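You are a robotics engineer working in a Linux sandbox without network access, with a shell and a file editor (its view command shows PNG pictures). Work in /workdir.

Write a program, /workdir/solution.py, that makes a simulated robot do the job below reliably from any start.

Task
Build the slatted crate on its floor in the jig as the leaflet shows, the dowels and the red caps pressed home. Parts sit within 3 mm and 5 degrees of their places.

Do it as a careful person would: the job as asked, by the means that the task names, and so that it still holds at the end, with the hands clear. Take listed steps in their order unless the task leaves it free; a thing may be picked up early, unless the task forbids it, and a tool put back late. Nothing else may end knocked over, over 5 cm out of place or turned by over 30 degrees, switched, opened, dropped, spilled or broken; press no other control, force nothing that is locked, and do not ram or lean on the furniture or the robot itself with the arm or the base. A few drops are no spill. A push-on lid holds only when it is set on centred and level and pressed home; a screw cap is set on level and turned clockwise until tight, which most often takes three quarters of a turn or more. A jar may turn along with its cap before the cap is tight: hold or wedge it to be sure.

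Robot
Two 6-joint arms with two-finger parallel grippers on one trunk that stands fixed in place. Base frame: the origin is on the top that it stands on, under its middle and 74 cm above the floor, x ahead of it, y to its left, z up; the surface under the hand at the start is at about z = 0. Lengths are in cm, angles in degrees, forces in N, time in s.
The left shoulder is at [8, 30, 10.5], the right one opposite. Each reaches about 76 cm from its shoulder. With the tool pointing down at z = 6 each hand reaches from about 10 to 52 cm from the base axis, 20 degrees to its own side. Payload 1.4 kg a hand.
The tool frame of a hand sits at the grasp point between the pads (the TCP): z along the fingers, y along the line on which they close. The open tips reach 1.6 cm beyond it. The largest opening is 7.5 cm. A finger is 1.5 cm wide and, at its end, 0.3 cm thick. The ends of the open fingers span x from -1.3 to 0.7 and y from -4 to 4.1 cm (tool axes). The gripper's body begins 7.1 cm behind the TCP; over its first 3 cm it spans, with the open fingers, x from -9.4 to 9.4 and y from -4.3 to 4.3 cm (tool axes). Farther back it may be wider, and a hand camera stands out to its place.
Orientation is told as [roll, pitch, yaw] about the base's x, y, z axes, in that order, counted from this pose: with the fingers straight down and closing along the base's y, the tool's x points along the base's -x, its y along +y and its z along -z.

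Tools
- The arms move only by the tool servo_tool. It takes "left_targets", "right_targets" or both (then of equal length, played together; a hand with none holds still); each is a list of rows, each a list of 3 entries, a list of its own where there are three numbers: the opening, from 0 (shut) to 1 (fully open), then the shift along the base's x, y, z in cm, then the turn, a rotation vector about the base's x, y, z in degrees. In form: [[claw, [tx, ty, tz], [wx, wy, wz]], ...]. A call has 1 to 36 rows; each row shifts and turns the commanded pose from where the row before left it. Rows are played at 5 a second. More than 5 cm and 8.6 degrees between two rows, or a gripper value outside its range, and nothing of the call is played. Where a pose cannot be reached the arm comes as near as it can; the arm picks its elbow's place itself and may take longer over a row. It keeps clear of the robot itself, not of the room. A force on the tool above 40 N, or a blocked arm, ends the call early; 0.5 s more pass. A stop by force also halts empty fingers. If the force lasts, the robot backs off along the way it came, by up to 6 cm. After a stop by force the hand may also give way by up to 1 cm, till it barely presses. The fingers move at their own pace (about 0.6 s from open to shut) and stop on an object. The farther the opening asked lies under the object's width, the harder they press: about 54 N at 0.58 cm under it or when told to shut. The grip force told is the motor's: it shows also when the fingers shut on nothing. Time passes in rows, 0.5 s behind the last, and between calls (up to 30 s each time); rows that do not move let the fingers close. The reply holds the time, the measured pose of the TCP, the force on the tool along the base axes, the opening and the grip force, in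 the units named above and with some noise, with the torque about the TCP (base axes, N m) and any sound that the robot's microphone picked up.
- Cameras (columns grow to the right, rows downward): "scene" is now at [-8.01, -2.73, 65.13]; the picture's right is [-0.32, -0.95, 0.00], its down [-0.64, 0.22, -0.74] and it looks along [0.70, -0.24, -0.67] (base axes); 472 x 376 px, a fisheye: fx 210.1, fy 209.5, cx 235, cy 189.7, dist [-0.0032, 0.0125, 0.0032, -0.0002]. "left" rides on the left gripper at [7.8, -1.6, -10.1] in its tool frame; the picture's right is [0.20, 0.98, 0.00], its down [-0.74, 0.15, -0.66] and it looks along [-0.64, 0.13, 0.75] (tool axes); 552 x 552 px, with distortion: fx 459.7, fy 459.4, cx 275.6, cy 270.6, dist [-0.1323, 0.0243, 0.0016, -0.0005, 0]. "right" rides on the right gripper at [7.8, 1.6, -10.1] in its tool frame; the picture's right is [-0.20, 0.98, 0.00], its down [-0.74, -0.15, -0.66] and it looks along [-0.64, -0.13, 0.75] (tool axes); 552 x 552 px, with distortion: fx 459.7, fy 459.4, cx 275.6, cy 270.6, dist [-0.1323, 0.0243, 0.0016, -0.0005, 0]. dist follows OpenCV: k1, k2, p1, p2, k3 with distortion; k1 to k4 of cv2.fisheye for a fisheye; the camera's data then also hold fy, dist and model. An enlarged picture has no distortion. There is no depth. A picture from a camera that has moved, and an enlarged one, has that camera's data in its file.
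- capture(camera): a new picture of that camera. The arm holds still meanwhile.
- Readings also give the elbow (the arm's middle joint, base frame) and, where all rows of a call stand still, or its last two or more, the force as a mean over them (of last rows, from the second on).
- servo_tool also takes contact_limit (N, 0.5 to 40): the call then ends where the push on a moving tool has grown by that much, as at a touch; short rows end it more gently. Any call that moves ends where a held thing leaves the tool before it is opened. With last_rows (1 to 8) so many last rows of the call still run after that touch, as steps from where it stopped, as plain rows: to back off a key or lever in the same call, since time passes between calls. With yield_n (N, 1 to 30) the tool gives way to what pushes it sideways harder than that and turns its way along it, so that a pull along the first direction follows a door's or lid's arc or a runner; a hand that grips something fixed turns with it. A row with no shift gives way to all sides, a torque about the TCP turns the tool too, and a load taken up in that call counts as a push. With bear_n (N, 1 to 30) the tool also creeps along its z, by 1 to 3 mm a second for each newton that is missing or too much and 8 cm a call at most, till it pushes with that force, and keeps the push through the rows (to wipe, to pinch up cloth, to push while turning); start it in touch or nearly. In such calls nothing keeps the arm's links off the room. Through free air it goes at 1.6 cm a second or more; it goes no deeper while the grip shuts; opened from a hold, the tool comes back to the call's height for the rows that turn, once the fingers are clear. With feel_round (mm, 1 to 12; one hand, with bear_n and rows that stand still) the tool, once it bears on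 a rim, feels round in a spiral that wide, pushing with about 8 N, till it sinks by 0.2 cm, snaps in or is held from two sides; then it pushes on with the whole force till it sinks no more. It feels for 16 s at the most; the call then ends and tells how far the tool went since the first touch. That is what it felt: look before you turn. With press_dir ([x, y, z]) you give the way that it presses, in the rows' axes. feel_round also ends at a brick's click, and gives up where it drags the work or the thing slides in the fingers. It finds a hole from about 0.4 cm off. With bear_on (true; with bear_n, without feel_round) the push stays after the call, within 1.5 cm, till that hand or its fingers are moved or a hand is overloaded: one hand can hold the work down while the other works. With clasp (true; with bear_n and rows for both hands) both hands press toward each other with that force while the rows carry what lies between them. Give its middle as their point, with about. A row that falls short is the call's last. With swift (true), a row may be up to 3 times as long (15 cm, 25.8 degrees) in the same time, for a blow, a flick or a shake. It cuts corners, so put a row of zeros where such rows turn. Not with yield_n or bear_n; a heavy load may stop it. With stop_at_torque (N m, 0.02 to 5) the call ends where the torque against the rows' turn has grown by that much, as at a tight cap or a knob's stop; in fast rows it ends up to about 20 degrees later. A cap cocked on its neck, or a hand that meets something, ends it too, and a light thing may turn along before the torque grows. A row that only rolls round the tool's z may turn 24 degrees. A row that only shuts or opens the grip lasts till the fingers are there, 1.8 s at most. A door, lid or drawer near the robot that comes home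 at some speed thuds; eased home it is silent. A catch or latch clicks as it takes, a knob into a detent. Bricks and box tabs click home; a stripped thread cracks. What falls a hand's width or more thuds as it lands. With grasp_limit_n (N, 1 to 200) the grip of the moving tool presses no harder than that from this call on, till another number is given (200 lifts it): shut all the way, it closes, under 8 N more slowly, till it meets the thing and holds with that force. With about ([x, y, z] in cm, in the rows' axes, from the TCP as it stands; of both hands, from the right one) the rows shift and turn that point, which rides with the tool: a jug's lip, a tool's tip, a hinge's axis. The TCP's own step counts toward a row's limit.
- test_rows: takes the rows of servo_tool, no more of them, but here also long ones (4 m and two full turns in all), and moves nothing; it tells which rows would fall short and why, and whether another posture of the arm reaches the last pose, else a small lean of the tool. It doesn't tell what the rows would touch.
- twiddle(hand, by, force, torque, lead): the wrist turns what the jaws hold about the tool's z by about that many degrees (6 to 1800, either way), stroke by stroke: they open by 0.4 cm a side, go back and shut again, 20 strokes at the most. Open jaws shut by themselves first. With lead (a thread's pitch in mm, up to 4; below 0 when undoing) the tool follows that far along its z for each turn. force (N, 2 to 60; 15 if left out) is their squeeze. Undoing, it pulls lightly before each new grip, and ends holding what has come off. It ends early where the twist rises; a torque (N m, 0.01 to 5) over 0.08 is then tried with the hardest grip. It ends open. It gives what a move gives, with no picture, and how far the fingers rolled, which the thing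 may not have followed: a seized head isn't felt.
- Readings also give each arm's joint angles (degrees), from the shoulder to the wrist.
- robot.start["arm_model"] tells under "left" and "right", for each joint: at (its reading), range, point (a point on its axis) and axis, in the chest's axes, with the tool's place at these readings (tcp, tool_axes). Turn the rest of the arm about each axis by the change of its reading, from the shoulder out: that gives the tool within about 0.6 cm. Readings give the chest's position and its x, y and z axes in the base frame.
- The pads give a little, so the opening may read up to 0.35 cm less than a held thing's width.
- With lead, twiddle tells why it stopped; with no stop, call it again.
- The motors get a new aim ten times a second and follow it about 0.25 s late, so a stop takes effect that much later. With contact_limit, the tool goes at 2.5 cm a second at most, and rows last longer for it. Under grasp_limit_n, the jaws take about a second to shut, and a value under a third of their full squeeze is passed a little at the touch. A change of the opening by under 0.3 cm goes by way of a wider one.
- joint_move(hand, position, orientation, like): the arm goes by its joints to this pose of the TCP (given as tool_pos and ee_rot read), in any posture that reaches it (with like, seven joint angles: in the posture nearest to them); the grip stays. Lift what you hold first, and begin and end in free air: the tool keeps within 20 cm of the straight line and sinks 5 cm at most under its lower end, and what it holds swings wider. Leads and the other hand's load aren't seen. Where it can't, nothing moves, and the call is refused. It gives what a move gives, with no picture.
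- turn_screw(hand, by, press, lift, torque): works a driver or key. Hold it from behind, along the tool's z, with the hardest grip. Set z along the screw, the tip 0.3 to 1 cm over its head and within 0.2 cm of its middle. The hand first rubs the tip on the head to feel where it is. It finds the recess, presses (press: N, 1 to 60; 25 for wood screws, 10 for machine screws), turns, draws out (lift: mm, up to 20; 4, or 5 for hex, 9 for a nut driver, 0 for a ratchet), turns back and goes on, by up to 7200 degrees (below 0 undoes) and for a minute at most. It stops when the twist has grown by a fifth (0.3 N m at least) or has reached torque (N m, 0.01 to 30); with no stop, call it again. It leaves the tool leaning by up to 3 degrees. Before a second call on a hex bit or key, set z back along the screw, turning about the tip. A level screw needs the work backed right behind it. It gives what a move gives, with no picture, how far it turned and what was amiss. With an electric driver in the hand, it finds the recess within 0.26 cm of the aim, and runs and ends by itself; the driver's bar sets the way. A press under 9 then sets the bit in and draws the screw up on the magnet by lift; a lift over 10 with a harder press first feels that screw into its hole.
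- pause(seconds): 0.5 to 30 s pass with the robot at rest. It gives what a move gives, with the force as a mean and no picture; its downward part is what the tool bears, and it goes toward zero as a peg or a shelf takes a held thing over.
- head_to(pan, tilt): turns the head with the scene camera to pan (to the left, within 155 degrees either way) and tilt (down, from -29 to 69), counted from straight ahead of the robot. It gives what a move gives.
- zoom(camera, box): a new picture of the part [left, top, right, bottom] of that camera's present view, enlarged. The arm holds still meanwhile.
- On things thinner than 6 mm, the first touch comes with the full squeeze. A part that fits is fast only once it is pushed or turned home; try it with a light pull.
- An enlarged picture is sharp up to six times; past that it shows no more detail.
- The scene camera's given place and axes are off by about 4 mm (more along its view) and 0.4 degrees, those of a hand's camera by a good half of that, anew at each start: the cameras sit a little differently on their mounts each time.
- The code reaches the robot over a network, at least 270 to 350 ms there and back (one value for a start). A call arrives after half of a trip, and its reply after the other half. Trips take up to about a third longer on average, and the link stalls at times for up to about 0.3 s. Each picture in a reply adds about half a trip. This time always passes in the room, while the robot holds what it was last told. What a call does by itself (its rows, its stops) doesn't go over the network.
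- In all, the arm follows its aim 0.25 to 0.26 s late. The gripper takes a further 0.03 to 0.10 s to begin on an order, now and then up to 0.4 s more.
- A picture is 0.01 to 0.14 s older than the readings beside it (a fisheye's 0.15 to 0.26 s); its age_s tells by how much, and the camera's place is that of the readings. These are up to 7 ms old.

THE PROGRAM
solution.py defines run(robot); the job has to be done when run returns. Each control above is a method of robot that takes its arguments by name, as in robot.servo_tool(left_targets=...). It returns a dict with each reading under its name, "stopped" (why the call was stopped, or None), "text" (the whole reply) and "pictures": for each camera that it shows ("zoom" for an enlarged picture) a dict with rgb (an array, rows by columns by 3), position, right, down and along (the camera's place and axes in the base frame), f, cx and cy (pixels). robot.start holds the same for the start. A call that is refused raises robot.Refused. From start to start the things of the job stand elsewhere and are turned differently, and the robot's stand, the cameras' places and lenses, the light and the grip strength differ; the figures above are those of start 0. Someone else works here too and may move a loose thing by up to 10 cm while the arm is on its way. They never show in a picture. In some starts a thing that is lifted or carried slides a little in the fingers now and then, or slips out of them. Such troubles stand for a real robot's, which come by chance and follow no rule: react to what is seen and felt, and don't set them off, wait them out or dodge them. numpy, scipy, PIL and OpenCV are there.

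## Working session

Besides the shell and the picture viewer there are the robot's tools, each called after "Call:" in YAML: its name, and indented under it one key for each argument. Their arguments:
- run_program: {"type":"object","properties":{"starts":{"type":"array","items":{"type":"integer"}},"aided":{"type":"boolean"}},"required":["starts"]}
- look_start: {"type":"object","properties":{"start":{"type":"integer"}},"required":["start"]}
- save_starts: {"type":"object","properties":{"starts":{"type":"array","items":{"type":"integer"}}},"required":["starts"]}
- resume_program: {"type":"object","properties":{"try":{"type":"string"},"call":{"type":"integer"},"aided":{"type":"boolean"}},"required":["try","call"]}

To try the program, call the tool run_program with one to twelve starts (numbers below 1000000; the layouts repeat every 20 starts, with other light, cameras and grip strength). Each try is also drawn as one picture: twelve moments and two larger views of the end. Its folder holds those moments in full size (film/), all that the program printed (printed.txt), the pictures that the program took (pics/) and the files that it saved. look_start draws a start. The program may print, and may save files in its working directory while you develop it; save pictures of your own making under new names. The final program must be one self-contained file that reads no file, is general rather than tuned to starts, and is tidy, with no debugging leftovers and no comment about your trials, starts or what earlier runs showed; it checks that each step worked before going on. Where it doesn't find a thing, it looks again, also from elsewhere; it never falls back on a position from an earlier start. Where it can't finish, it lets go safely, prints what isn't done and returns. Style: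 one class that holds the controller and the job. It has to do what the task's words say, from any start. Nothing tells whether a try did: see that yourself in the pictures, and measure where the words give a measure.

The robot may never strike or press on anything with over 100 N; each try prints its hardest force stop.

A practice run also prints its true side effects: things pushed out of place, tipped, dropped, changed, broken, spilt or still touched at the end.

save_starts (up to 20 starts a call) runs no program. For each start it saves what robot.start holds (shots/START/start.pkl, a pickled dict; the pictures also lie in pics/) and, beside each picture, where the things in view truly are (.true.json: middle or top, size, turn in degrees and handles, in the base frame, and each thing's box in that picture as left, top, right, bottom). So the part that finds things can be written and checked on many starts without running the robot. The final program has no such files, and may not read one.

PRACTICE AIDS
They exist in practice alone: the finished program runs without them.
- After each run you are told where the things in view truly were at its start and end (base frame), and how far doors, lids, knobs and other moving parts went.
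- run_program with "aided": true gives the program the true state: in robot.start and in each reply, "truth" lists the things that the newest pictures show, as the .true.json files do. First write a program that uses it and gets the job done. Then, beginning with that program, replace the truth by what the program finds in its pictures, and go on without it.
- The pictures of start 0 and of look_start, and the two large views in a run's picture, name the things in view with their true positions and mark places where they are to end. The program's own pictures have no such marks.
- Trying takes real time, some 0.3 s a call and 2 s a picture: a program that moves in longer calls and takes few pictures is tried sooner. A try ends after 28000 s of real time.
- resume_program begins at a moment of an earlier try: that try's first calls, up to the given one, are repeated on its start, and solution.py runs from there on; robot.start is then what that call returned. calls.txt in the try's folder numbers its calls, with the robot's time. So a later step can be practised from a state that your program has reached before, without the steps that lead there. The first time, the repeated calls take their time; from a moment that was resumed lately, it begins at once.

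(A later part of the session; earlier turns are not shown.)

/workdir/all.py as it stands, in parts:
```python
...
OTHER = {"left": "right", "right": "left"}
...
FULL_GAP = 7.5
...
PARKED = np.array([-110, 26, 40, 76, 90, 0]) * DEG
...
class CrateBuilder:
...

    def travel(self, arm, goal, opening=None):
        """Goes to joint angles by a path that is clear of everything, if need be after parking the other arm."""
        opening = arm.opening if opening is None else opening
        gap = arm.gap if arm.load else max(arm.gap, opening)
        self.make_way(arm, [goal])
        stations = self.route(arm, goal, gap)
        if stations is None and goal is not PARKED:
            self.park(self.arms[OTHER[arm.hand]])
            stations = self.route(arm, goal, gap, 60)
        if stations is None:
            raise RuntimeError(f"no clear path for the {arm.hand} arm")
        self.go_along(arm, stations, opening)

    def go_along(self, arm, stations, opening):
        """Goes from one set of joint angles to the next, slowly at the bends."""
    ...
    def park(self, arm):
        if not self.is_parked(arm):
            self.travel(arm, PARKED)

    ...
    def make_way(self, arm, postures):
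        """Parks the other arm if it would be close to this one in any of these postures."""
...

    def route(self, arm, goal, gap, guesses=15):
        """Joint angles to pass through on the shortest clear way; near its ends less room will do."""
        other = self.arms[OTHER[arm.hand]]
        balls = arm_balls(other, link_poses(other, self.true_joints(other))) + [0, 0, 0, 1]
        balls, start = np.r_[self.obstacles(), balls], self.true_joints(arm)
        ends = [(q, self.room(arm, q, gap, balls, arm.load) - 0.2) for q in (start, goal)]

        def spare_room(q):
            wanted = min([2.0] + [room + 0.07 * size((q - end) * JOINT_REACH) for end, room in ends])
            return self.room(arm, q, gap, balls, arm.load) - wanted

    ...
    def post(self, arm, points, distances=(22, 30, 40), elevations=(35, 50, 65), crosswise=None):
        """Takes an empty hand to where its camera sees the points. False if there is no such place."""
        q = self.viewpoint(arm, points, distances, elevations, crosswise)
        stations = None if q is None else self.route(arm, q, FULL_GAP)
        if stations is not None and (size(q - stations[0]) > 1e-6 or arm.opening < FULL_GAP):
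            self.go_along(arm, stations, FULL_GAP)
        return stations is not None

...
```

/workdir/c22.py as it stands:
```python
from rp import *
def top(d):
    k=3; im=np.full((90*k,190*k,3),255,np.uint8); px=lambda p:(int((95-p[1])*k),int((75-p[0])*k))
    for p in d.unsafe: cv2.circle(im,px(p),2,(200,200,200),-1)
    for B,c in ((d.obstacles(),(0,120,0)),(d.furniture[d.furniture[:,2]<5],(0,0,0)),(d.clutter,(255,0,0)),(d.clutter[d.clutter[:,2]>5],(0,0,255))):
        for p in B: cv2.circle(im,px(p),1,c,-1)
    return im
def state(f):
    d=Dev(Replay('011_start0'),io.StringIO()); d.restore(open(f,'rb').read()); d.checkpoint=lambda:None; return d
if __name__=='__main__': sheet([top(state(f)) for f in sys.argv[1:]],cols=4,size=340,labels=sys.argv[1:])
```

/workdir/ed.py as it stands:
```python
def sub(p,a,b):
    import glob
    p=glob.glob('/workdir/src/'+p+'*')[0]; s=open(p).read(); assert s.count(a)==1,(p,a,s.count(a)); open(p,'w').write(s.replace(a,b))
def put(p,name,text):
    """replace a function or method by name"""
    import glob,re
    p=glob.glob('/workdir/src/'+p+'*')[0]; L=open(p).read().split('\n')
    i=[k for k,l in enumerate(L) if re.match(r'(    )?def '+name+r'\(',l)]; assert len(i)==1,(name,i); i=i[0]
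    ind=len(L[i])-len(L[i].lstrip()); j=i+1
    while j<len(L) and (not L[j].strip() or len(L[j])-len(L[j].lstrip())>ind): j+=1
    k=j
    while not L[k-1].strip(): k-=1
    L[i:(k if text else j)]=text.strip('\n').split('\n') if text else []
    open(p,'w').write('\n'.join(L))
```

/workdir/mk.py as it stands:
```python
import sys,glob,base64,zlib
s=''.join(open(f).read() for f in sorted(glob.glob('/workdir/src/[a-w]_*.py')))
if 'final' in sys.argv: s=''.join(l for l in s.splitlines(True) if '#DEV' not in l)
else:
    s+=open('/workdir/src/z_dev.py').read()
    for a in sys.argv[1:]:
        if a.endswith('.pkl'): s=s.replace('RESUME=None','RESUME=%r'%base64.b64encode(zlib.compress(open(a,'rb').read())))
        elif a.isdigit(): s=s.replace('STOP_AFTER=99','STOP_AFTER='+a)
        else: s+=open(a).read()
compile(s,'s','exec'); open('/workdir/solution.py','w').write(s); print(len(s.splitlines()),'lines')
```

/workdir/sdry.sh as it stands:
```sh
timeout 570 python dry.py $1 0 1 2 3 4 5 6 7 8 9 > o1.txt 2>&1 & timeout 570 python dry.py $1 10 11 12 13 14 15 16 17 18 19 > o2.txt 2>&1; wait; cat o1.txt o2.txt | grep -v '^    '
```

```bash
cd /workdir; python - <<'E'
from ed import *
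put('l_','travel','''
    def travel(self, arm, goal, opening=None):
        """Goes to joint angles by a path that is clear of everything, if need be after parking the other arm."""
        opening = arm.opening if opening is None else opening
        self.make_way(arm, [goal])
        for margin, guesses in ((2.0, 15), (1.4, 30), (1.3, 60), (0.7, 100)):
            if guesses > 30 and goal is not PARKED:
                self.park(self.arms[OTHER[arm.hand]])
            stations = self.route(arm, goal, arm.gap if arm.load else max(arm.gap, opening), margin, guesses)
            if stations is not None:
                return self.go_along(arm, stations, opening)
        raise RuntimeError(f"there is no clear path for the {arm.hand} arm")
''')
sub('l_','def route(self, arm, goal, gap, guesses=15):','def route(self, arm, goal, gap, margin, guesses):')
sub('l_','min([2.0] + [room','min([margin] + [room')
sub('m_','self.route(arm, q, FULL_GAP)','self.route(arm, q, FULL_GAP, 1.6, 25)')
E
sh sdry.sh o=-5 | tr -d '?' | sed 's/calls [0-9]* pics [0-9]* //' | cut -c1-60; sh sdry.sh | tr -d '?' | sed 's/calls [0-9]* pics [0-9]* //' | grep -E 'FAIL|!'
```

```text
/st_0 ok t 1241 cpu 14  Rd1/20 Rd0/10 Rd0/10 Rd0/10 Rl3 Ll2 
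/st_1 ok t 1348 cpu 16  Ld3/53 Ld0/10* Rd2/40! Ld0/10* Rd1/2
/st_2 ok t 1206 cpu 12  Rd0/10 Rd0/10 Rd0/10 Rd1/15 Rl4r2 Rl
/st_3 ok t 1334 cpu 17  Rd2/35 Ld0/10* Rd1/20 Rd0/10 Rd0/10 
/st_4 ok t 1326 cpu 13  Ld1/20 Ld1/20 Ld2/25 Ld0/10* Rd2/25!
/st_5 ok t 1252 cpu 12  Rd0/10 Rd0/10 Rd0/10 Rd0/15 Rl4r2 Rl
/st_6 ok t 1302 cpu 17  Ld2/34 Ld0/10* Ld2/40 Ld0/10* Rd2/40
/st_7 ok t 1331 cpu 16  Ld2/35 Ld0/10* Ld2/40 Ld0/10* Rd2/35
/st_8 ok t 1312 cpu 14  Ld1/14 Ld1/19 Ld2/24 Ld0/10* Ld2/29 
/st_9 ok t 1311 cpu 14  Ld1/15 Ld1/19 Ld1/19 Ld2/29 Ld0/10* 
st_10 ok t 1228 cpu 13  Rd0/10 Rd0/10 Rd0/10 Rd0/15 Rl4r2 Rl
st_11 ok t 1265 cpu 18  Rd2/35 Ld0/10* Rd1/20 Rd0/10 Rd0/10 
st_12 ok t 1312 cpu 14  Rd2/25 Ld1/15* Rd0/10 Rd0/10 Rd0/10 
st_13 ok t 1249 cpu 12  Ld1/15 Ld1/15 Ld1/20 Ld2/25 Ll8r6 Ll
st_14 ok t 1321 cpu 16  Ld2/35 Ld0/10* Ld2/40 Ld0/10* Rd2/40
st_15 ok t 1197 cpu 12  Rd1/10 Rd0/10 Rd0/10 Rd1/15 Rl5r2 Rl
st_16 ok t 1212 cpu 13  Ld0/10 Ld0/9 Ld0/9 Ld1/14 Ll4r2 Ll3 
st_17 ok t 1226 cpu 13  Ld1/15 Ld1/20 Ld1/20 Ld2/30 Ld0/10* 
st_18 ok t 1230 cpu 15  Rd3/41 Ld0/10* Rd1/21 Rd0/11 Rd0/11 
st_19 ok t 1292 cpu 14  Ld1/14 Ld1/14 Ld1/19 Ld2/24 Ll8r6 Ll
/st_1 ok t 1343 cpu 16  Ld3/53 Ld0/10* Rd2/40! Ld0/10* Rd1/20 Rd0/10 Ll3 Ll1 Ls0 Rs2 Lg3 Lg1 Ls4 Rs2 Ll3 Ll1 Lh5 Rh2 Lc0/15 Rc3/25 Rc2/20* Lc0/10 Lc2/15
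/st_3 ok t 1341 cpu 15  Rd2/35 Ld0/10* Rd1/20 Rd0/10 Rd0/10 Ll3 Ll2 Ls1 Rs1 Rg2 Lg2 Rs4! Rs1 Ll3 Ll2 Rh4! Rh2 Lc1/20 Rc1/15 Rc4/30 Lc0/10* Rc4/40 Rc0/10*
/st_4 ok t 1362 cpu 14  Ld1/20 Ld1/20 Ld2/25 Ld0/10* Rd2/25! Ld0/10* Ll3r2 Ll3 Ls0 Ls1 Lg3r2 Lg3 Ls0 Ls6 Ll3r2 Ll3 Lh0 Lh1 Lc0/10 Lc1/10 Lc1/10 Lc1/10
st_11 ok t 1275 cpu 16  Rd2/35 Ld0/10* Rd1/20 Rd0/10 Rd0/10 Rl3 Ll1 Ls3 Rs0 Lg3 Lg1 Rs4! Rs1 Ll3 Ll1 Rh3! Rh3 Lc1/15 Rc1/10 Lc1/10 Rc1/10
st_15 ok t 1214 cpu 12  Rd0/10 Rd0/10 Rd0/10 Rd1/15 Rl4r2 Rl2 Rs1 Rs0 Rg4r2 Rg3 Rs2 Rs4 Rl4 Ll4! Rh1 Rh3 Rc1/20 Rc0/15 Rc1/10 Rc1/10
```

```bash
cd /workdir; python mk.py; cp -r src src_021; df -h . | tail -1; du -sh runs
```

```text
2584 lines
/dev/vda        252G  4.3G   77G   6% /
2.6G	runs
```

Call:
run_program:
  starts: [301,317]
  aided: true

```text
start 301: the program ran to its end; ended at 1902 s after 1231 calls; force stops 0; side effects: none; picture: runs/021_start301/film.png
truly, at the start (base frame, cm): long drilled slat middle [13.0, 50.6, 0.8], turned -134.0 degrees; long drilled slat middle [38.3, 40.0, 0.8], turned -91.0 degrees; short drilled slat middle [9.2, -6.5, 0.8], turned 85.0 degrees; short drilled slat middle [55.6, 1.6, 0.8], turned 92.0 degrees; green slat middle [28.4, 40.1, 0.8], turned -86.0 degrees; green slat middle [45.2, 42.0, 0.8], turned -88.0 degrees; short drilled slat middle [48.8, -7.5, 0.8], turned 74.0 degrees; short drilled slat middle [24.3, -16.8, 0.8], turned -130.0 degrees; long drilled slat middle [50.4, 41.9, 0.8], turned -90.0 degrees; long drilled slat middle [33.3, 40.0, 0.8], turned -90.0 degrees; crate handle middle [38.8, -16.1, 2.3], turned 70.0 degrees; crate handle middle [58.6, -31.1, 2.3], turned 14.0 degrees; corner dowel middle [23.8, -31.0, 6.8], turned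 -90.0 degrees; corner dowel middle [28.8, -30.9, 6.8], turned -94.0 degrees; corner dowel middle [33.8, -31.0, 6.8], turned -90.0 degrees; corner dowel middle [38.8, -31.0, 6.8], turned -90.0 degrees
truly, at the end (base frame, cm): long drilled slat middle [41.2, 10.0, 3.6], turned 90.0 degrees; long drilled slat middle [41.2, 10.0, 10.0], turned 90.0 degrees; short drilled slat middle [35.3, 19.9, 5.2], turned -180.0 degrees; short drilled slat middle [35.3, 20.0, 8.4], turned -180.0 degrees; green slat middle [41.3, 10.0, 6.8], turned 90.0 degrees; green slat middle [29.3, 9.9, 6.8], turned 90.0 degrees; short drilled slat middle [35.2, 0.0, 8.4], turned 0.0 degrees; short drilled slat middle [35.2, 0.0, 5.2], turned -180.0 degrees; long drilled slat middle [29.2, 9.9, 10.0], turned 90.0 degrees; long drilled slat middle [29.2, 10.0, 3.6], turned 90.0 degrees; crate handle middle [35.2, 19.9, 13.1], turned 180.0 degrees; crate handle middle [35.2, -0.1, 13.1], turned 0.0 degrees; dowel cap middle [29.2, 20.0, 13.5], turned 158.0 degrees; dowel cap middle [41.2, 20.0, 13.5], turned 105.0 degrees; dowel cap middle [41.3, 0.0, 13.5], turned 90.0 degrees; dowel cap middle [29.3, 0.0, 13.5], turned 167.0 degrees
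The crate is built.
done calls 1231 pics 463 real 3054 cpu 59 left 0

start 317: the program ran to its end; ended at 1788 s after 1067 calls; force stops 0; side effects: none; picture: runs/021_start317/film.png
truly, at the start (base frame, cm): long drilled slat middle [11.5, 58.0, 0.8], turned 17.0 degrees; long drilled slat middle [39.2, 60.0, 0.8], turned -95.0 degrees; short drilled slat middle [35.3, 0.9, 0.8], turned -72.0 degrees; short drilled slat middle [44.7, 3.3, 0.8], turned 86.0 degrees; green slat middle [28.1, 63.3, 0.8], turned -87.0 degrees; green slat middle [44.3, 60.0, 0.8], turned -90.0 degrees; short drilled slat middle [18.4, 7.0, 0.8], turned -66.0 degrees; short drilled slat middle [57.9, 0.5, 0.8], turned 116.0 degrees; long drilled slat middle [48.7, 68.3, 0.8], turned -89.0 degrees; long drilled slat middle [33.1, 59.7, 0.8], turned -91.0 degrees; crate handle middle [4.7, 13.6, 2.3], turned 122.0 degrees; crate handle middle [57.5, 21.1, 2.3], turned -141.0 degrees; corner dowel middle [23.8, -11.0, 6.8], turned -90.0 degrees; corner dowel middle [28.8, -11.0, 6.8], turned -90.0 degrees; corner dowel middle [33.8, -11.0, 6.8], turned -90.0 degrees; corner dowel middle [38.8, -11.0, 6.8], turned -90.0 degrees
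truly, at the end (base frame, cm): long drilled slat middle [29.2, 29.9, 3.6], turned -90.0 degrees; long drilled slat middle [41.2, 29.9, 10.0], turned 90.0 degrees; short drilled slat middle [35.2, 19.9, 5.2], turned 0.0 degrees; short drilled slat middle [35.2, 39.9, 8.4], turned -179.0 degrees; green slat middle [41.2, 30.0, 6.8], turned 90.0 degrees; green slat middle [29.2, 29.9, 6.8], turned 90.0 degrees; short drilled slat middle [35.2, 39.9, 5.2], turned 0.0 degrees; short drilled slat middle [35.2, 19.9, 8.4], turned -180.0 degrees; long drilled slat middle [29.2, 29.8, 10.0], turned 90.0 degrees; long drilled slat middle [41.2, 29.9, 3.6], turned 90.0 degrees; crate handle middle [35.2, 39.9, 13.1], turned -180.0 degrees; crate handle middle [35.2, 19.9, 13.1], turned -180.0 degrees; dowel cap middle [41.2, 39.9, 13.5], turned -32.0 degrees; dowel cap middle [41.2, 19.9, 13.5], turned 39.0 degrees; dowel cap middle [29.2, 19.9, 13.5], turned -141.0 degrees; dowel cap middle [29.2, 39.9, 13.5], turned 147.0 degrees
The crate is built.
done calls 1067 pics 443 real 2917 cpu 59 left 0
```

```bash
cd /workdir; ls; wc -l src/*; ls runs | tail -30
```

```text
a1.py
a2.py
a3.py
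a4.py
a5.py
a6.py
all.py
b1.py
b2.py
b3.py
b4.py
b5.py
b6.py
c1.py
c10.py
c11.py
c12.py
c13.py
c14.py
c15.py
c16.py
c17.py
c18.py
c19.py
c2.py
c20.py
c21.py
c22.py
c23.py
c24.py
c25.py
c26.py
c27.py
c3.pkl
c3.py
c30.py
c31.py
c32.py
c33.py
c34.py
c35.py
c36.py
c37.py
c38.py
c39.py
c4.py
c40.py
c41.py
c42.py
c43.py
c44.py
c5.py
c6.py
c7.py
c8.py
c9.py
cal.pkl
cal1.py
cal2.pkl
cal3_006_start1.pkl
cal3_006_start41.pkl
cam.py
dev.py
dry.py
e.py
e1.py
e10.py
e2.py
e3.py
e4.py
ed.py
keep_018.py
kin.py
lg.sh
lib.py
lib2.py
mk.py
mv.py
o1.txt
o2.txt
p1.py
pics
rp.py
runs
s19.sh
sdry.sh
shots
solution.py
src
src_018
src_021
start0
t1.py
tools.py
v
vv.py
   336 src/a_geo.py
   138 src/b_parts.py
   158 src/c_vis.py
   292 src/d_map.py
   130 src/e_grips.py
   266 src/k_model.py
   198 src/l_move.py
   270 src/m_look.py
   247 src/n_handle.py
   120 src/o_mend.py
   342 src/p_job.py
    87 src/z_dev.py
  2584 total
012_start115
012_start12
012_start3
012_start6
012_start8
013_start0
013_start2
013_start6
014_start2
015_start2
016_start0
017_start0
018_start201
018_start204
018_start205
018_start206
018_start208
018_start209
018_start213
018_start214
018_start216
018_start217
018_start218
018_start219
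019_start0
019_start1
019_start2
020_start14
021_start301
021_start317
```

```bash
cd /workdir; cat lg.sh; cat mk.py; for r in 021_start301 021_start317; do echo == $r; sh lg.sh $r | grep -i -E "setback|square|regrip|lost" | head -30; done
```

```text
# lg.sh RUN [from to] : log without views ; V=1 with views
f=$(ls -d runs/*$1)/log.txt
awk -v a=${2:-0} -v b=${3:-99999} -v V=${V:-0} '/Traceback/{tb=1} tb{ if($1=="File") printf "%s ",$NF; else if(/^[A-Z]/) print; next} $1>=a && $1<=b && (V || $2!="v")' $f | sed 's/  */ /g; s/\[ /[/g' | cut -c1-${W:-200}
import sys,glob,base64,zlib
s=''.join(open(f).read() for f in sorted(glob.glob('/workdir/src/[a-w]_*.py')))
if 'final' in sys.argv: s=''.join(l for l in s.splitlines(True) if '#DEV' not in l)
else:
    s+=open('/workdir/src/z_dev.py').read()
    for a in sys.argv[1:]:
        if a.endswith('.pkl'): s=s.replace('RESUME=None','RESUME=%r'%base64.b64encode(zlib.compress(open(a,'rb').read())))
        elif a.isdigit(): s=s.replace('STOP_AFTER=99','STOP_AFTER='+a)
        else: s+=open(a).read()
compile(s,'s','exec'); open('/workdir/solution.py','w').write(s); print(len(s.splitlines()),'lines')
== 021_start301
780 SETBACK the handle lies askew in the fingers @ fit deliver fetch pick check_load
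1068 SETBACK the right arm stopped (out of reach) @ fit deliver fetch pick glide follow play
1096 SETBACK the right arm stopped (out of reach) @ fit deliver fetch pick travel go_along follow play
1128 SETBACK the right arm stopped (out of reach) @ fit deliver fetch pick travel go_along follow play
1221 square_up [] === t 1864.0 real 3021
1227 square [0.6 0.3 -0.1] [-0.5 0.1 -0.3] [0.6 0.3 0.4] [0.2 0.2 -0.1]
== 021_start317
742 SETBACK the fingers didn't close on the long slat @ fit deliver fetch pick grip
1060 square_up [] === t 1764.4 real 2899
1064 square [0.7 0.2 0.2] [0.3 0. -0.1] [0.6 -0.1 -0. ] [-0.4 0.4 -0.2]
```

```bash
cd /workdir; sh lg.sh 021_start301 740 800; echo ....; sh lg.sh 021_start301 1040 1160
```

```text
741 settled [0. 0.4 -0. ]
744 line_up [-0.1 0.2 -0.1] [0.2 -0.2 0.1]
745 feed [-0.3 0.4 -0.1] [-1.5, 1.1, -0.5]
746 entered 2 [0.4 0.4 -4.8]
746 insert left
749 settled [0.1 0.1 -0.1]
752 line_up [-0.5 -0.8 0.2] [0.1 -0.2 0.1]
758 feed [-0.3 -0.7 -0.6] [-2.8, 2.8, -2.0]
761 entered 3 [-0.3 -0.6 -5.7]
761 entered 2 [-0.4 -0.3 -11.8]
763 let down 0.4 [0.1 -0.4 0.6] [3.7, -3.3, 0.7]
769 home 0 [np.float64(0.68), np.float64(0.83), np.float64(0.69)] [-0.7 -0.7 -0.1] [-0.1 -0.6 -0.1]
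769 fit [('handle', [0, 2], 8.0)] === t 1292.0 real 1808
769 pick left handle [38.7 -16.2 0.8] cost 4.7 gap 3.6 at [-1.7 0.3 1.8] pitch/roll [19. -17.1] q [58. 58. 45. 53. 83. -54.]
780 SETBACK the handle lies askew in the fingers @ fit deliver fetch pick check_load
781 fit [('handle', [0, 2], 8.0)] === t 1322.1 real 1837
789 insert left
793 settled [0.2 0.1 -0.2]
796 line_up [1.2 -0.7 -0.2] [-1. -0.9 0.6]
798 feed [1.3 -0.3 3. ] [-1.2, -0.2, 6.3]
799 feed [2.7 -0.2 2.1] [-2.2, 0.8, 8.3]
800 feed [3.2 -0.3 1.4] [1.9, 0.0, 16.0]
....
1040 ! ['right hand would fall short: row 1 (row 1: the arm would meet the other arm; short by 12.4 cm and 37.0 degrees; no clear posture reaches the last pose from here)']
1041 ! ['right hand would fall short: row 1 (row 1: the arm would meet the other arm; short by 16.6 cm and 48.0 degrees; no clear posture reaches the last pose from here; it does with the tool turned 
1042 ! ["left hand would fall short: row 1 (row 1: the arm would meet the robot's body; short by 3.8 cm and 3.0 degrees; no clear posture reaches the last pose from here)"]
1043 ! ['right hand would fall short: row 1 (row 1: the arm would meet the other arm; short by 14.3 cm and 27.0 degrees; no clear posture reaches the last pose from here; it does with the tool turned 
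1044 ! ['right hand would fall short: row 1 (row 1: the arm would meet the other arm; short by 14.3 cm and 27.0 degrees; no clear posture reaches the last pose from here; it does with the tool turned 
1045 ! ['right hand would fall short: row 1 (row 1: the arm would meet the other arm; short by 11.1 cm and 28.0 degrees; no clear posture reaches the last pose from here)']
1046 ! ['right hand would fall short: row 1 (row 1: the arm would meet the other arm; short by 15.5 cm and 36.0 degrees; no clear posture reaches the last pose from here; it does with the tool turned 
1047 ! ['right hand would fall short: row 1 (row 1: the arm would meet the other arm; short by 15.5 cm and 36.0 degrees; no clear posture reaches the last pose from here; it does with the tool turned 
1048 ! ['right hand would fall short: row 1 (row 1: the arm would meet the other arm; short by 11.3 cm and 34.0 degrees; no clear posture reaches the last pose from here)']
1049 ! ['right hand would fall short: row 1 (row 1: the arm would meet the other arm; short by 11.3 cm and 34.0 degrees; no clear posture reaches the last pose from here)']
1050 ! ['right hand would fall short: row 1 (row 1: the arm would meet the other arm; short by 16.3 cm and 45.0 degrees; no clear posture reaches the last pose from here; it does with the tool turned 
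1051 ! ["left hand would fall short: row 1 (row 1: the arm would meet the robot's body; short by 4.1 cm and 4.0 degrees; no clear posture reaches the last pose from here)"]
1052 ! ['right hand would fall short: row 1 (row 1: the arm would meet the other arm; short by 13.9 cm and 25.0 degrees; no clear posture reaches the last pose from here; it does with the tool turned 
1053 ! ['right hand would fall short: row 1 (row 1: the arm would meet the other arm; short by 13.9 cm and 25.0 degrees; no clear posture reaches the last pose from here; it does with the tool turned 
1054 ! ["right hand would fall short: row 1 (row 1: the arm would meet the robot's body; short by 4.0 cm and 10.0 degrees; no clear posture reaches the last pose from here)"]
1055 ! ['right hand would fall short: row 1 (row 1: the arm would meet the other arm; short by 15.1 cm and 34.0 degrees; no clear posture reaches the last pose from here; it does with the tool turned 
1056 ! ['right hand would fall short: row 1 (row 1: the arm would meet the other arm; short by 15.1 cm and 34.0 degrees; no clear posture reaches the last pose from here; it does with the tool turned 
1057 ! ['right hand would fall short: row 1 (row 1: the arm would meet the other arm; short by 3.9 cm and 11.0 degrees; no clear posture reaches the last pose from here)']
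1058 ! ['right hand would fall short: row 1 (row 1: the arm would meet the other arm; short by 3.9 cm and 11.0 degrees; no clear posture reaches the last pose from here)']
1059 ! ['right hand would fall short: row 1 (row 1: the arm would meet the other arm; short by 16.1 cm and 44.0 degrees; no clear posture reaches the last pose from here; it does with the tool turned 
1060 ! ['right hand would fall short: row 1 (row 1: the arm would meet the other arm; short by 16.1 cm and 44.0 degrees; no clear posture reaches the last pose from here; it does with the tool turned 
1061 ! ["left hand would fall short: row 1 (row 1: the arm would meet the robot's body; short by 4.4 cm and 5.0 degrees; no clear posture reaches the last pose from here)"]
1062 ! ['right hand would fall short: row 1 (row 1: the arm would meet the other arm; short by 13.3 cm and 23.0 degrees; another posture of the arm reaches the last pose)']
1062 slow plan_fetch 21
1062 pick right cap [11.7 20.7 0. ] cost 3.7 gap 4.4 at [0.4 -0.4 2.1] pitch/roll [35. 0.] q [77. 43. 72. 46. 60. -54.]
1068 ! ["right hand out of reach, approached as far as the arm can: row 2 (row 2: the arm would meet the robot's body; short by 0.9 cm and 0.0 degrees)"]
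1068 SETBACK the right arm stopped (out of reach) @ fit deliver fetch pick glide follow play
1068 fit [('cap', [3], 9.6)] === t 1738.8 real 2781
1069 ! ['left hand would fall short: row 1 (row 1: the arm would meet the other arm; short by 32.3 cm and 74.0 degrees; no clear posture reaches the last pose from here)']
1070 ! ['left hand would fall short: row 1 (row 1: the arm would meet the other arm; short by 32.3 cm and 74.0 degrees; no clear posture reaches the last pose from here)']
1071 ! ['left hand would fall short: row 1 (row 1: the arm would meet the other arm; short by 33.5 cm and 53.0 degrees; no clear posture reaches the last pose from here)']
1072 ! ['left hand would fall short: row 1 (row 1: the arm would meet the other arm; short by 33.5 cm and 53.0 degrees; no clear posture reaches the last pose from here)']
1073 ! ["right hand would fall short: row 1 (row 1: the arm would meet the robot's body; short by 2.6 cm and 121.0 degrees; no clear posture reaches the last pose from here)"]
1074 ! ["right hand would fall short: row 1 (row 1: the arm would meet the robot's body; short by 2.6 cm and 121.0 degrees; no clear posture reaches the last pose from here)"]
1075 ! ['left hand would fall short: row 1 (row 1: the arm would meet the other arm; short by 33.8 cm and 52.0 degrees; no clear posture reaches the last pose from here)']
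1076 ! ['left hand would fall short: row 1 (row 1: the arm would meet the other arm; short by 33.8 cm and 52.0 degrees; no clear posture reaches the last pose from here)']
1077 ! ["right hand would fall short: row 1 (row 1: the arm would meet the robot's body; short by 2.6 cm and 121.0 degrees; no clear posture reaches the last pose from here)"]
1078 ! ["right hand would fall short: row 1 (row 1: the arm would meet the robot's body; short by 2.6 cm and 121.0 degrees; no clear posture reaches the last pose from here)"]
1079 ! ["right hand would fall short: row 1 (row 1: the arm would meet the robot's body; short by 2.0 cm and 17.0 degrees; no clear posture reaches the last pose from here; it does with the tool turne
1080 ! ["right hand would fall short: row 1 (row 1: the arm would meet the robot's body; short by 2.0 cm and 17.0 degrees; no clear posture reaches the last pose from here; it does with the tool turne
1081 ! ["right hand would fall short: row 1 (row 1: the arm would meet the robot's body; short by 2.7 cm and 135.0 degrees; no clear posture reaches the last pose from here)"]
1082 ! ["right hand would fall short: row 1 (row 1: the arm would meet the robot's body; short by 2.7 cm and 135.0 degrees; no clear posture reaches the last pose from here)"]
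1083 ! ['left hand would fall short: row 1 (row 1: the arm would meet the other arm; short by 34.1 cm and 53.0 degrees; no clear posture reaches the last pose from here)']
1084 ! ['left hand would fall short: row 1 (row 1: the arm would meet the other arm; short by 34.1 cm and 53.0 degrees; no clear posture reaches the last pose from here)']
1085 ! ["right hand would fall short: row 1 (row 1: the arm would meet the robot's body; short by 2.4 cm and 10.0 degrees; no clear posture reaches the last pose from here; it does with the tool turne
1086 ! ["right hand would fall short: row 1 (row 1: the arm would meet the robot's body; short by 2.4 cm and 10.0 degrees; no clear posture reaches the last pose from here; it does with the tool turne
1087 ! ["right hand would fall short: row 1 (row 1: the arm would meet the robot's body; short by 2.7 cm and 120.0 degrees; no clear posture reaches the last pose from here)"]
1088 ! ["right hand would fall short: row 1 (row 1: the arm would meet the robot's body; short by 2.7 cm and 120.0 degrees; no clear posture reaches the last pose from here)"]
1089 ! ["right hand would fall short: row 1 (row 1: the arm would meet the robot's body; short by 1.7 cm and 13.0 degrees; no clear posture reaches the last pose from here; it does with the tool turne
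1090 ! ["right hand would fall short: row 1 (row 1: the arm would meet the robot's body; short by 1.7 cm and 13.0 degrees; no clear posture reaches the last pose from here; it does with the tool turne
1091 ! ["right hand would fall short: row 1 (row 1: the arm would meet the robot's body; short by 2.7 cm and 135.0 degrees; no clear posture reaches the last pose from here)"]
1092 ! ["right hand would fall short: row 1 (row 1: the arm would meet the robot's body; short by 2.7 cm and 135.0 degrees; no clear posture reaches the last pose from here)"]
1093 ! ['left hand would fall short: row 1 (row 1: the arm would meet the other arm; short by 34.4 cm and 53.0 degrees; no clear posture reaches the last pose from here)']
1094 ! ["right hand would fall short: row 1 (row 1: the arm would meet the robot's body; short by 2.7 cm and 121.0 degrees; no clear posture reaches the last pose from here)"]
1095 ! ['every row is in reach']
1095 slow plan_fetch 20
1095 pick right cap [11.7 20.7 0. ] cost 3.4 gap 4.4 at [0.4 -0.2 2.2] pitch/roll [30. -0.] q [78. 52. 54. 65. 60. -71.]
1096 ! ["right hand out of reach, approached as far as the arm can: row 1 (row 1: the arm would meet the robot's body; short by 0.5 cm and 2.0 degrees)"]
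1096 SETBACK the right arm stopped (out of reach) @ fit deliver fetch pick travel go_along follow play
1096 fit [('cap', [3], 9.6)] === t 1749.3 real 2803
1097 ! ['left hand would fall short: row 1 (row 1: the arm would meet the other arm; short by 32.3 cm and 74.0 degrees; no clear posture reaches the last pose from here)']
1098 ! ['left hand would fall short: row 1 (row 1: the arm would meet the other arm; short by 32.3 cm and 74.0 degrees; no clear posture reaches the last pose from here)']
1099 ! ['left hand would fall short: row 1 (row 1: the arm would meet the other arm; short by 33.5 cm and 53.0 degrees; no clear posture reaches the last pose from here)']
1100 ! ['left hand would fall short: row 1 (row 1: the arm would meet the other arm; short by 33.5 cm and 53.0 degrees; no clear posture reaches the last pose from here)']
1101 ! ["right hand would fall short: row 1 (row 1: the arm would meet the robot's body; short by 2.5 cm and 121.0 degrees; no clear posture reaches the last pose from here)"]
1102 ! ["right hand would fall short: row 1 (row 1: the arm would meet the robot's body; short by 2.5 cm and 121.0 degrees; no clear posture reaches the last pose from here)"]
1103 ! ['left hand would fall short: row 1 (row 1: the arm would meet the other arm; short by 33.8 cm and 52.0 degrees; no clear posture reaches the last pose from here)']
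1104 ! ['left hand would fall short: row 1 (row 1: the arm would meet the other arm; short by 33.8 cm and 52.0 degrees; no clear posture reaches the last pose from here)']
1105 ! ["right hand would fall short: row 1 (row 1: the arm would meet the robot's body; short by 2.5 cm and 121.0 degrees; no clear posture reaches the last pose from here)"]
1106 ! ["right hand would fall short: row 1 (row 1: the arm would meet the robot's body; short by 2.5 cm and 121.0 degrees; no clear posture reaches the last pose from here)"]
1107 ! ["right hand would fall short: row 1 (row 1: the arm would meet the robot's body; short by 1.9 cm and 17.0 degrees; no clear posture reaches the last pose from here; it does with the tool turne
1108 ! ["right hand would fall short: row 1 (row 1: the arm would meet the robot's body; short by 1.9 cm and 17.0 degrees; no clear posture reaches the last pose from here; it does with the tool turne
1109 ! ["right hand would fall short: row 1 (row 1: the arm would meet the robot's body; short by 2.5 cm and 135.0 degrees; no clear posture reaches the last pose from here)"]
1110 ! ["right hand would fall short: row 1 (row 1: the arm would meet the robot's body; short by 2.5 cm and 135.0 degrees; no clear posture reaches the last pose from here)"]
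1111 ! ['left hand would fall short: row 1 (row 1: the arm would meet the other arm; short by 34.1 cm and 53.0 degrees; no clear posture reaches the last pose from here)']
1112 ! ['left hand would fall short: row 1 (row 1: the arm would meet the other arm; short by 34.1 cm and 53.0 degrees; no clear posture reaches the last pose from here)']
1113 ! ["right hand would fall short: row 1 (row 1: the arm would meet the robot's body; short by 2.3 cm and 10.0 degrees; no clear posture reaches the last pose from here; it does with the tool turne
1114 ! ["right hand would fall short: row 1 (row 1: the arm would meet the robot's body; short by 2.3 cm and 10.0 degrees; no clear posture reaches the last pose from here; it does with the tool turne
1115 ! ["right hand would fall short: row 1 (row 1: the arm would meet the robot's body; short by 2.6 cm and 120.0 degrees; no clear posture reaches the last pose from here)"]
1116 ! ["right hand would fall short: row 1 (row 1: the arm would meet the robot's body; short by 2.6 cm and 120.0 degrees; no clear posture reaches the last pose from here)"]
1117 ! ["right hand would fall short: row 1 (row 1: the arm would meet the robot's body; short by 2.6 cm and 135.0 degrees; no clear posture reaches the last pose from here)"]
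1118 ! ["right hand would fall short: row 1 (row 1: the arm would meet the robot's body; short by 2.6 cm and 135.0 degrees; no clear posture reaches the last pose from here)"]
1119 ! ["right hand would fall short: row 1 (row 1: the arm would meet the robot's body; short by 1.5 cm and 12.0 degrees; no clear posture reaches the last pose from here; it does with the tool turne
1120 ! ["right hand would fall short: row 1 (row 1: the arm would meet the robot's body; short by 1.5 cm and 12.0 degrees; no clear posture reaches the last pose from here; it does with the tool turne
1121 ! ['left hand would fall short: row 1 (row 1: the arm would meet the other arm; short by 34.4 cm and 53.0 degrees; no clear posture reaches the last pose from here)']
1122 ! ["right hand would fall short: row 1 (row 1: the arm would meet the robot's body; short by 2.6 cm and 121.0 degrees; no clear posture reaches the last pose from here)"]
1123 ! ["right hand would fall short: row 1 (row 1: the arm would meet the robot's body; short by 2.7 cm and 135.0 degrees; no clear posture reaches the last pose from here)"]
1124 ! ["right hand would fall short: row 1 (row 1: the arm would meet the robot's body; short by 2.7 cm and 135.0 degrees; no clear posture reaches the last pose from here)"]
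1125 ! ['every row is in reach']
1126 ! ['left hand would fall short: row 1 (row 1: the arm would meet the other arm; short by 34.6 cm and 52.0 degrees; no clear posture reaches the last pose from here)']
1127 ! ["right hand would fall short: row 1 (row 1: the arm would meet the robot's body; short by 2.7 cm and 121.0 degrees; no clear posture reaches the last pose from here)"]
1127 slow plan_fetch 21
1127 pick right cap [11.7 20.7 0. ] cost 4.3 gap 4.4 at [0.5 -0.1 2.2] pitch/roll [30. -0.] q [78. 62. 35. 83. 59. -88.]
1128 ! ["right hand out of reach, approached as far as the arm can: row 2 (row 2: the arm would meet the robot's body; short by 1.5 cm and 2.0 degrees)"]
1128 SETBACK the right arm stopped (out of reach) @ fit deliver fetch pick travel go_along follow play
1128 fit [('cap', [3], 9.6)] === t 1761.4 real 2825
1129 ! ['left hand would fall short: row 1 (row 1: the arm would meet the other arm; short by 32.8 cm and 75.0 degrees; no clear posture reaches the last pose from here)']
1130 ! ['left hand would fall short: row 1 (row 1: the arm would meet the other arm; short by 32.8 cm and 75.0 degrees; no clear posture reaches the last pose from here)']
1131 ! ['left hand would fall short: row 1 (row 1: the arm would meet the other arm; short by 33.8 cm and 53.0 degrees; no clear posture reaches the last pose from here)']
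1132 ! ['left hand would fall short: row 1 (row 1: the arm would meet the other arm; short by 33.8 cm and 53.0 degrees; no clear posture reaches the last pose from here)']
1133 ! ["right hand would fall short: row 1 (row 1: the arm would meet the robot's body; short by 2.9 cm and 121.0 degrees; no clear posture reaches the last pose from here)"]
1134 ! ["right hand would fall short: row 1 (row 1: the arm would meet the robot's body; short by 2.9 cm and 121.0 degrees; no clear posture reaches the last pose from here)"]
1135 ! ['left hand would fall short: row 1 (row 1: the arm would meet the other arm; short by 34.1 cm and 53.0 degrees; no clear posture reaches the last pose from here)']
1136 ! ['left hand would fall short: row 1 (row 1: the arm would meet the other arm; short by 34.1 cm and 53.0 degrees; no clear posture reaches the last pose from here)']
1137 ! ["right hand would fall short: row 1 (row 1: the arm would meet the robot's body; short by 3.0 cm and 121.0 degrees; no clear posture reaches the last pose from here)"]
1138 ! ["right hand would fall short: row 1 (row 1: the arm would meet the robot's body; short by 3.0 cm and 121.0 degrees; no clear posture reaches the last pose from here)"]
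1139 ! ["right hand would fall short: row 1 (row 1: the arm would meet the robot's body; short by 1.3 cm and 10.0 degrees; no clear posture reaches the last pose from here; it does with the tool turne
1140 ! ["right hand would fall short: row 1 (row 1: the arm would meet the robot's body; short by 1.3 cm and 10.0 degrees; no clear posture reaches the last pose from here; it does with the tool turne
1141 ! ["right hand would fall short: row 1 (row 1: the arm would meet the robot's body; short by 3.0 cm and 135.0 degrees; no clear posture reaches the last pose from here)"]
1142 ! ["right hand would fall short: row 1 (row 1: the arm would meet the robot's body; short by 3.0 cm and 135.0 degrees; no clear posture reaches the last pose from here)"]
1143 ! ['left hand would fall short: row 1 (row 1: the arm would meet the other arm; short by 34.4 cm and 53.0 degrees; no clear posture reaches the last pose from here)']
1144 ! ['left hand would fall short: row 1 (row 1: the arm would meet the other arm; short by 34.4 cm and 53.0 degrees; no clear posture reaches the last pose from here)']
1145 ! ["right hand would fall short: row 1 (row 1: the arm would meet the robot's body; short by 2.1 cm and 8.0 degrees; no clear posture reaches the last pose from here; it does with the tool turned
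1146 ! ["right hand would fall short: row 1 (row 1: the arm would meet the robot's body; short by 2.1 cm and 8.0 degrees; no clear posture reaches the last pose from here; it does with the tool turned
1147 ! ["right hand would fall short: row 1 (row 1: the arm would meet the robot's body; short by 3.0 cm and 120.0 degrees; no clear posture reaches the last pose from here)"]
1148 ! ["right hand would fall short: row 1 (row 1: the arm would meet the robot's body; short by 3.0 cm and 120.0 degrees; no clear posture reaches the last pose from here)"]
1149 ! ["right hand would fall short: row 1 (row 1: the arm would meet the robot's body; short by 3.0 cm and 135.0 degrees; no clear posture reaches the last pose from here)"]
1150 ! ["right hand would fall short: row 1 (row 1: the arm would meet the robot's body; short by 3.0 cm and 135.0 degrees; no clear posture reaches the last pose from here)"]
1151 ! ['every row is in reach']
1152 ! ['left hand would fall short: row 1 (row 1: the arm would meet the other arm; short by 34.7 cm and 53.0 degrees; no clear posture reaches the last pose from here)']
1153 ! ["right hand would fall short: row 1 (row 1: the arm would meet the robot's body; short by 3.1 cm and 121.0 degrees; no clear posture reaches the last pose from here)"]
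1154 ! ["right hand would fall short: row 1 (row 1: the arm would meet the robot's body; short by 3.1 cm and 135.0 degrees; no clear posture reaches the last pose from here)"]
1155 ! ["right hand would fall short: row 1 (row 1: the arm would meet the robot's body; short by 3.1 cm and 135.0 degrees; no clear posture reaches the last pose from here)"]
1156 ! ["right hand would fall short: row 1 (row 1: the arm would meet the robot's body; short by 1.8 cm and 3.0 degrees; no clear posture reaches the last pose from here; it does with the tool turned
1157 ! ["right hand would fall short: row 1 (row 1: the arm would meet the robot's body; short by 1.8 cm and 3.0 degrees; no clear posture reaches the last pose from here; it does with the tool turned
1158 ! ['left hand would fall short: row 1 (row 1: the arm would meet the other arm; short by 35.0 cm and 53.0 degrees; no clear posture reaches the last pose from here)']
1159 ! ["right hand would fall short: row 1 (row 1: the arm would meet the robot's body; short by 3.1 cm and 121.0 degrees; no clear posture reaches the last pose from here)"]
1160 ! ['left hand would fall short: row 1 (row 1: the arm would meet the other arm; short by 33.5 cm and 78.0 degrees; no clear posture reaches the last pose from here)']
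```

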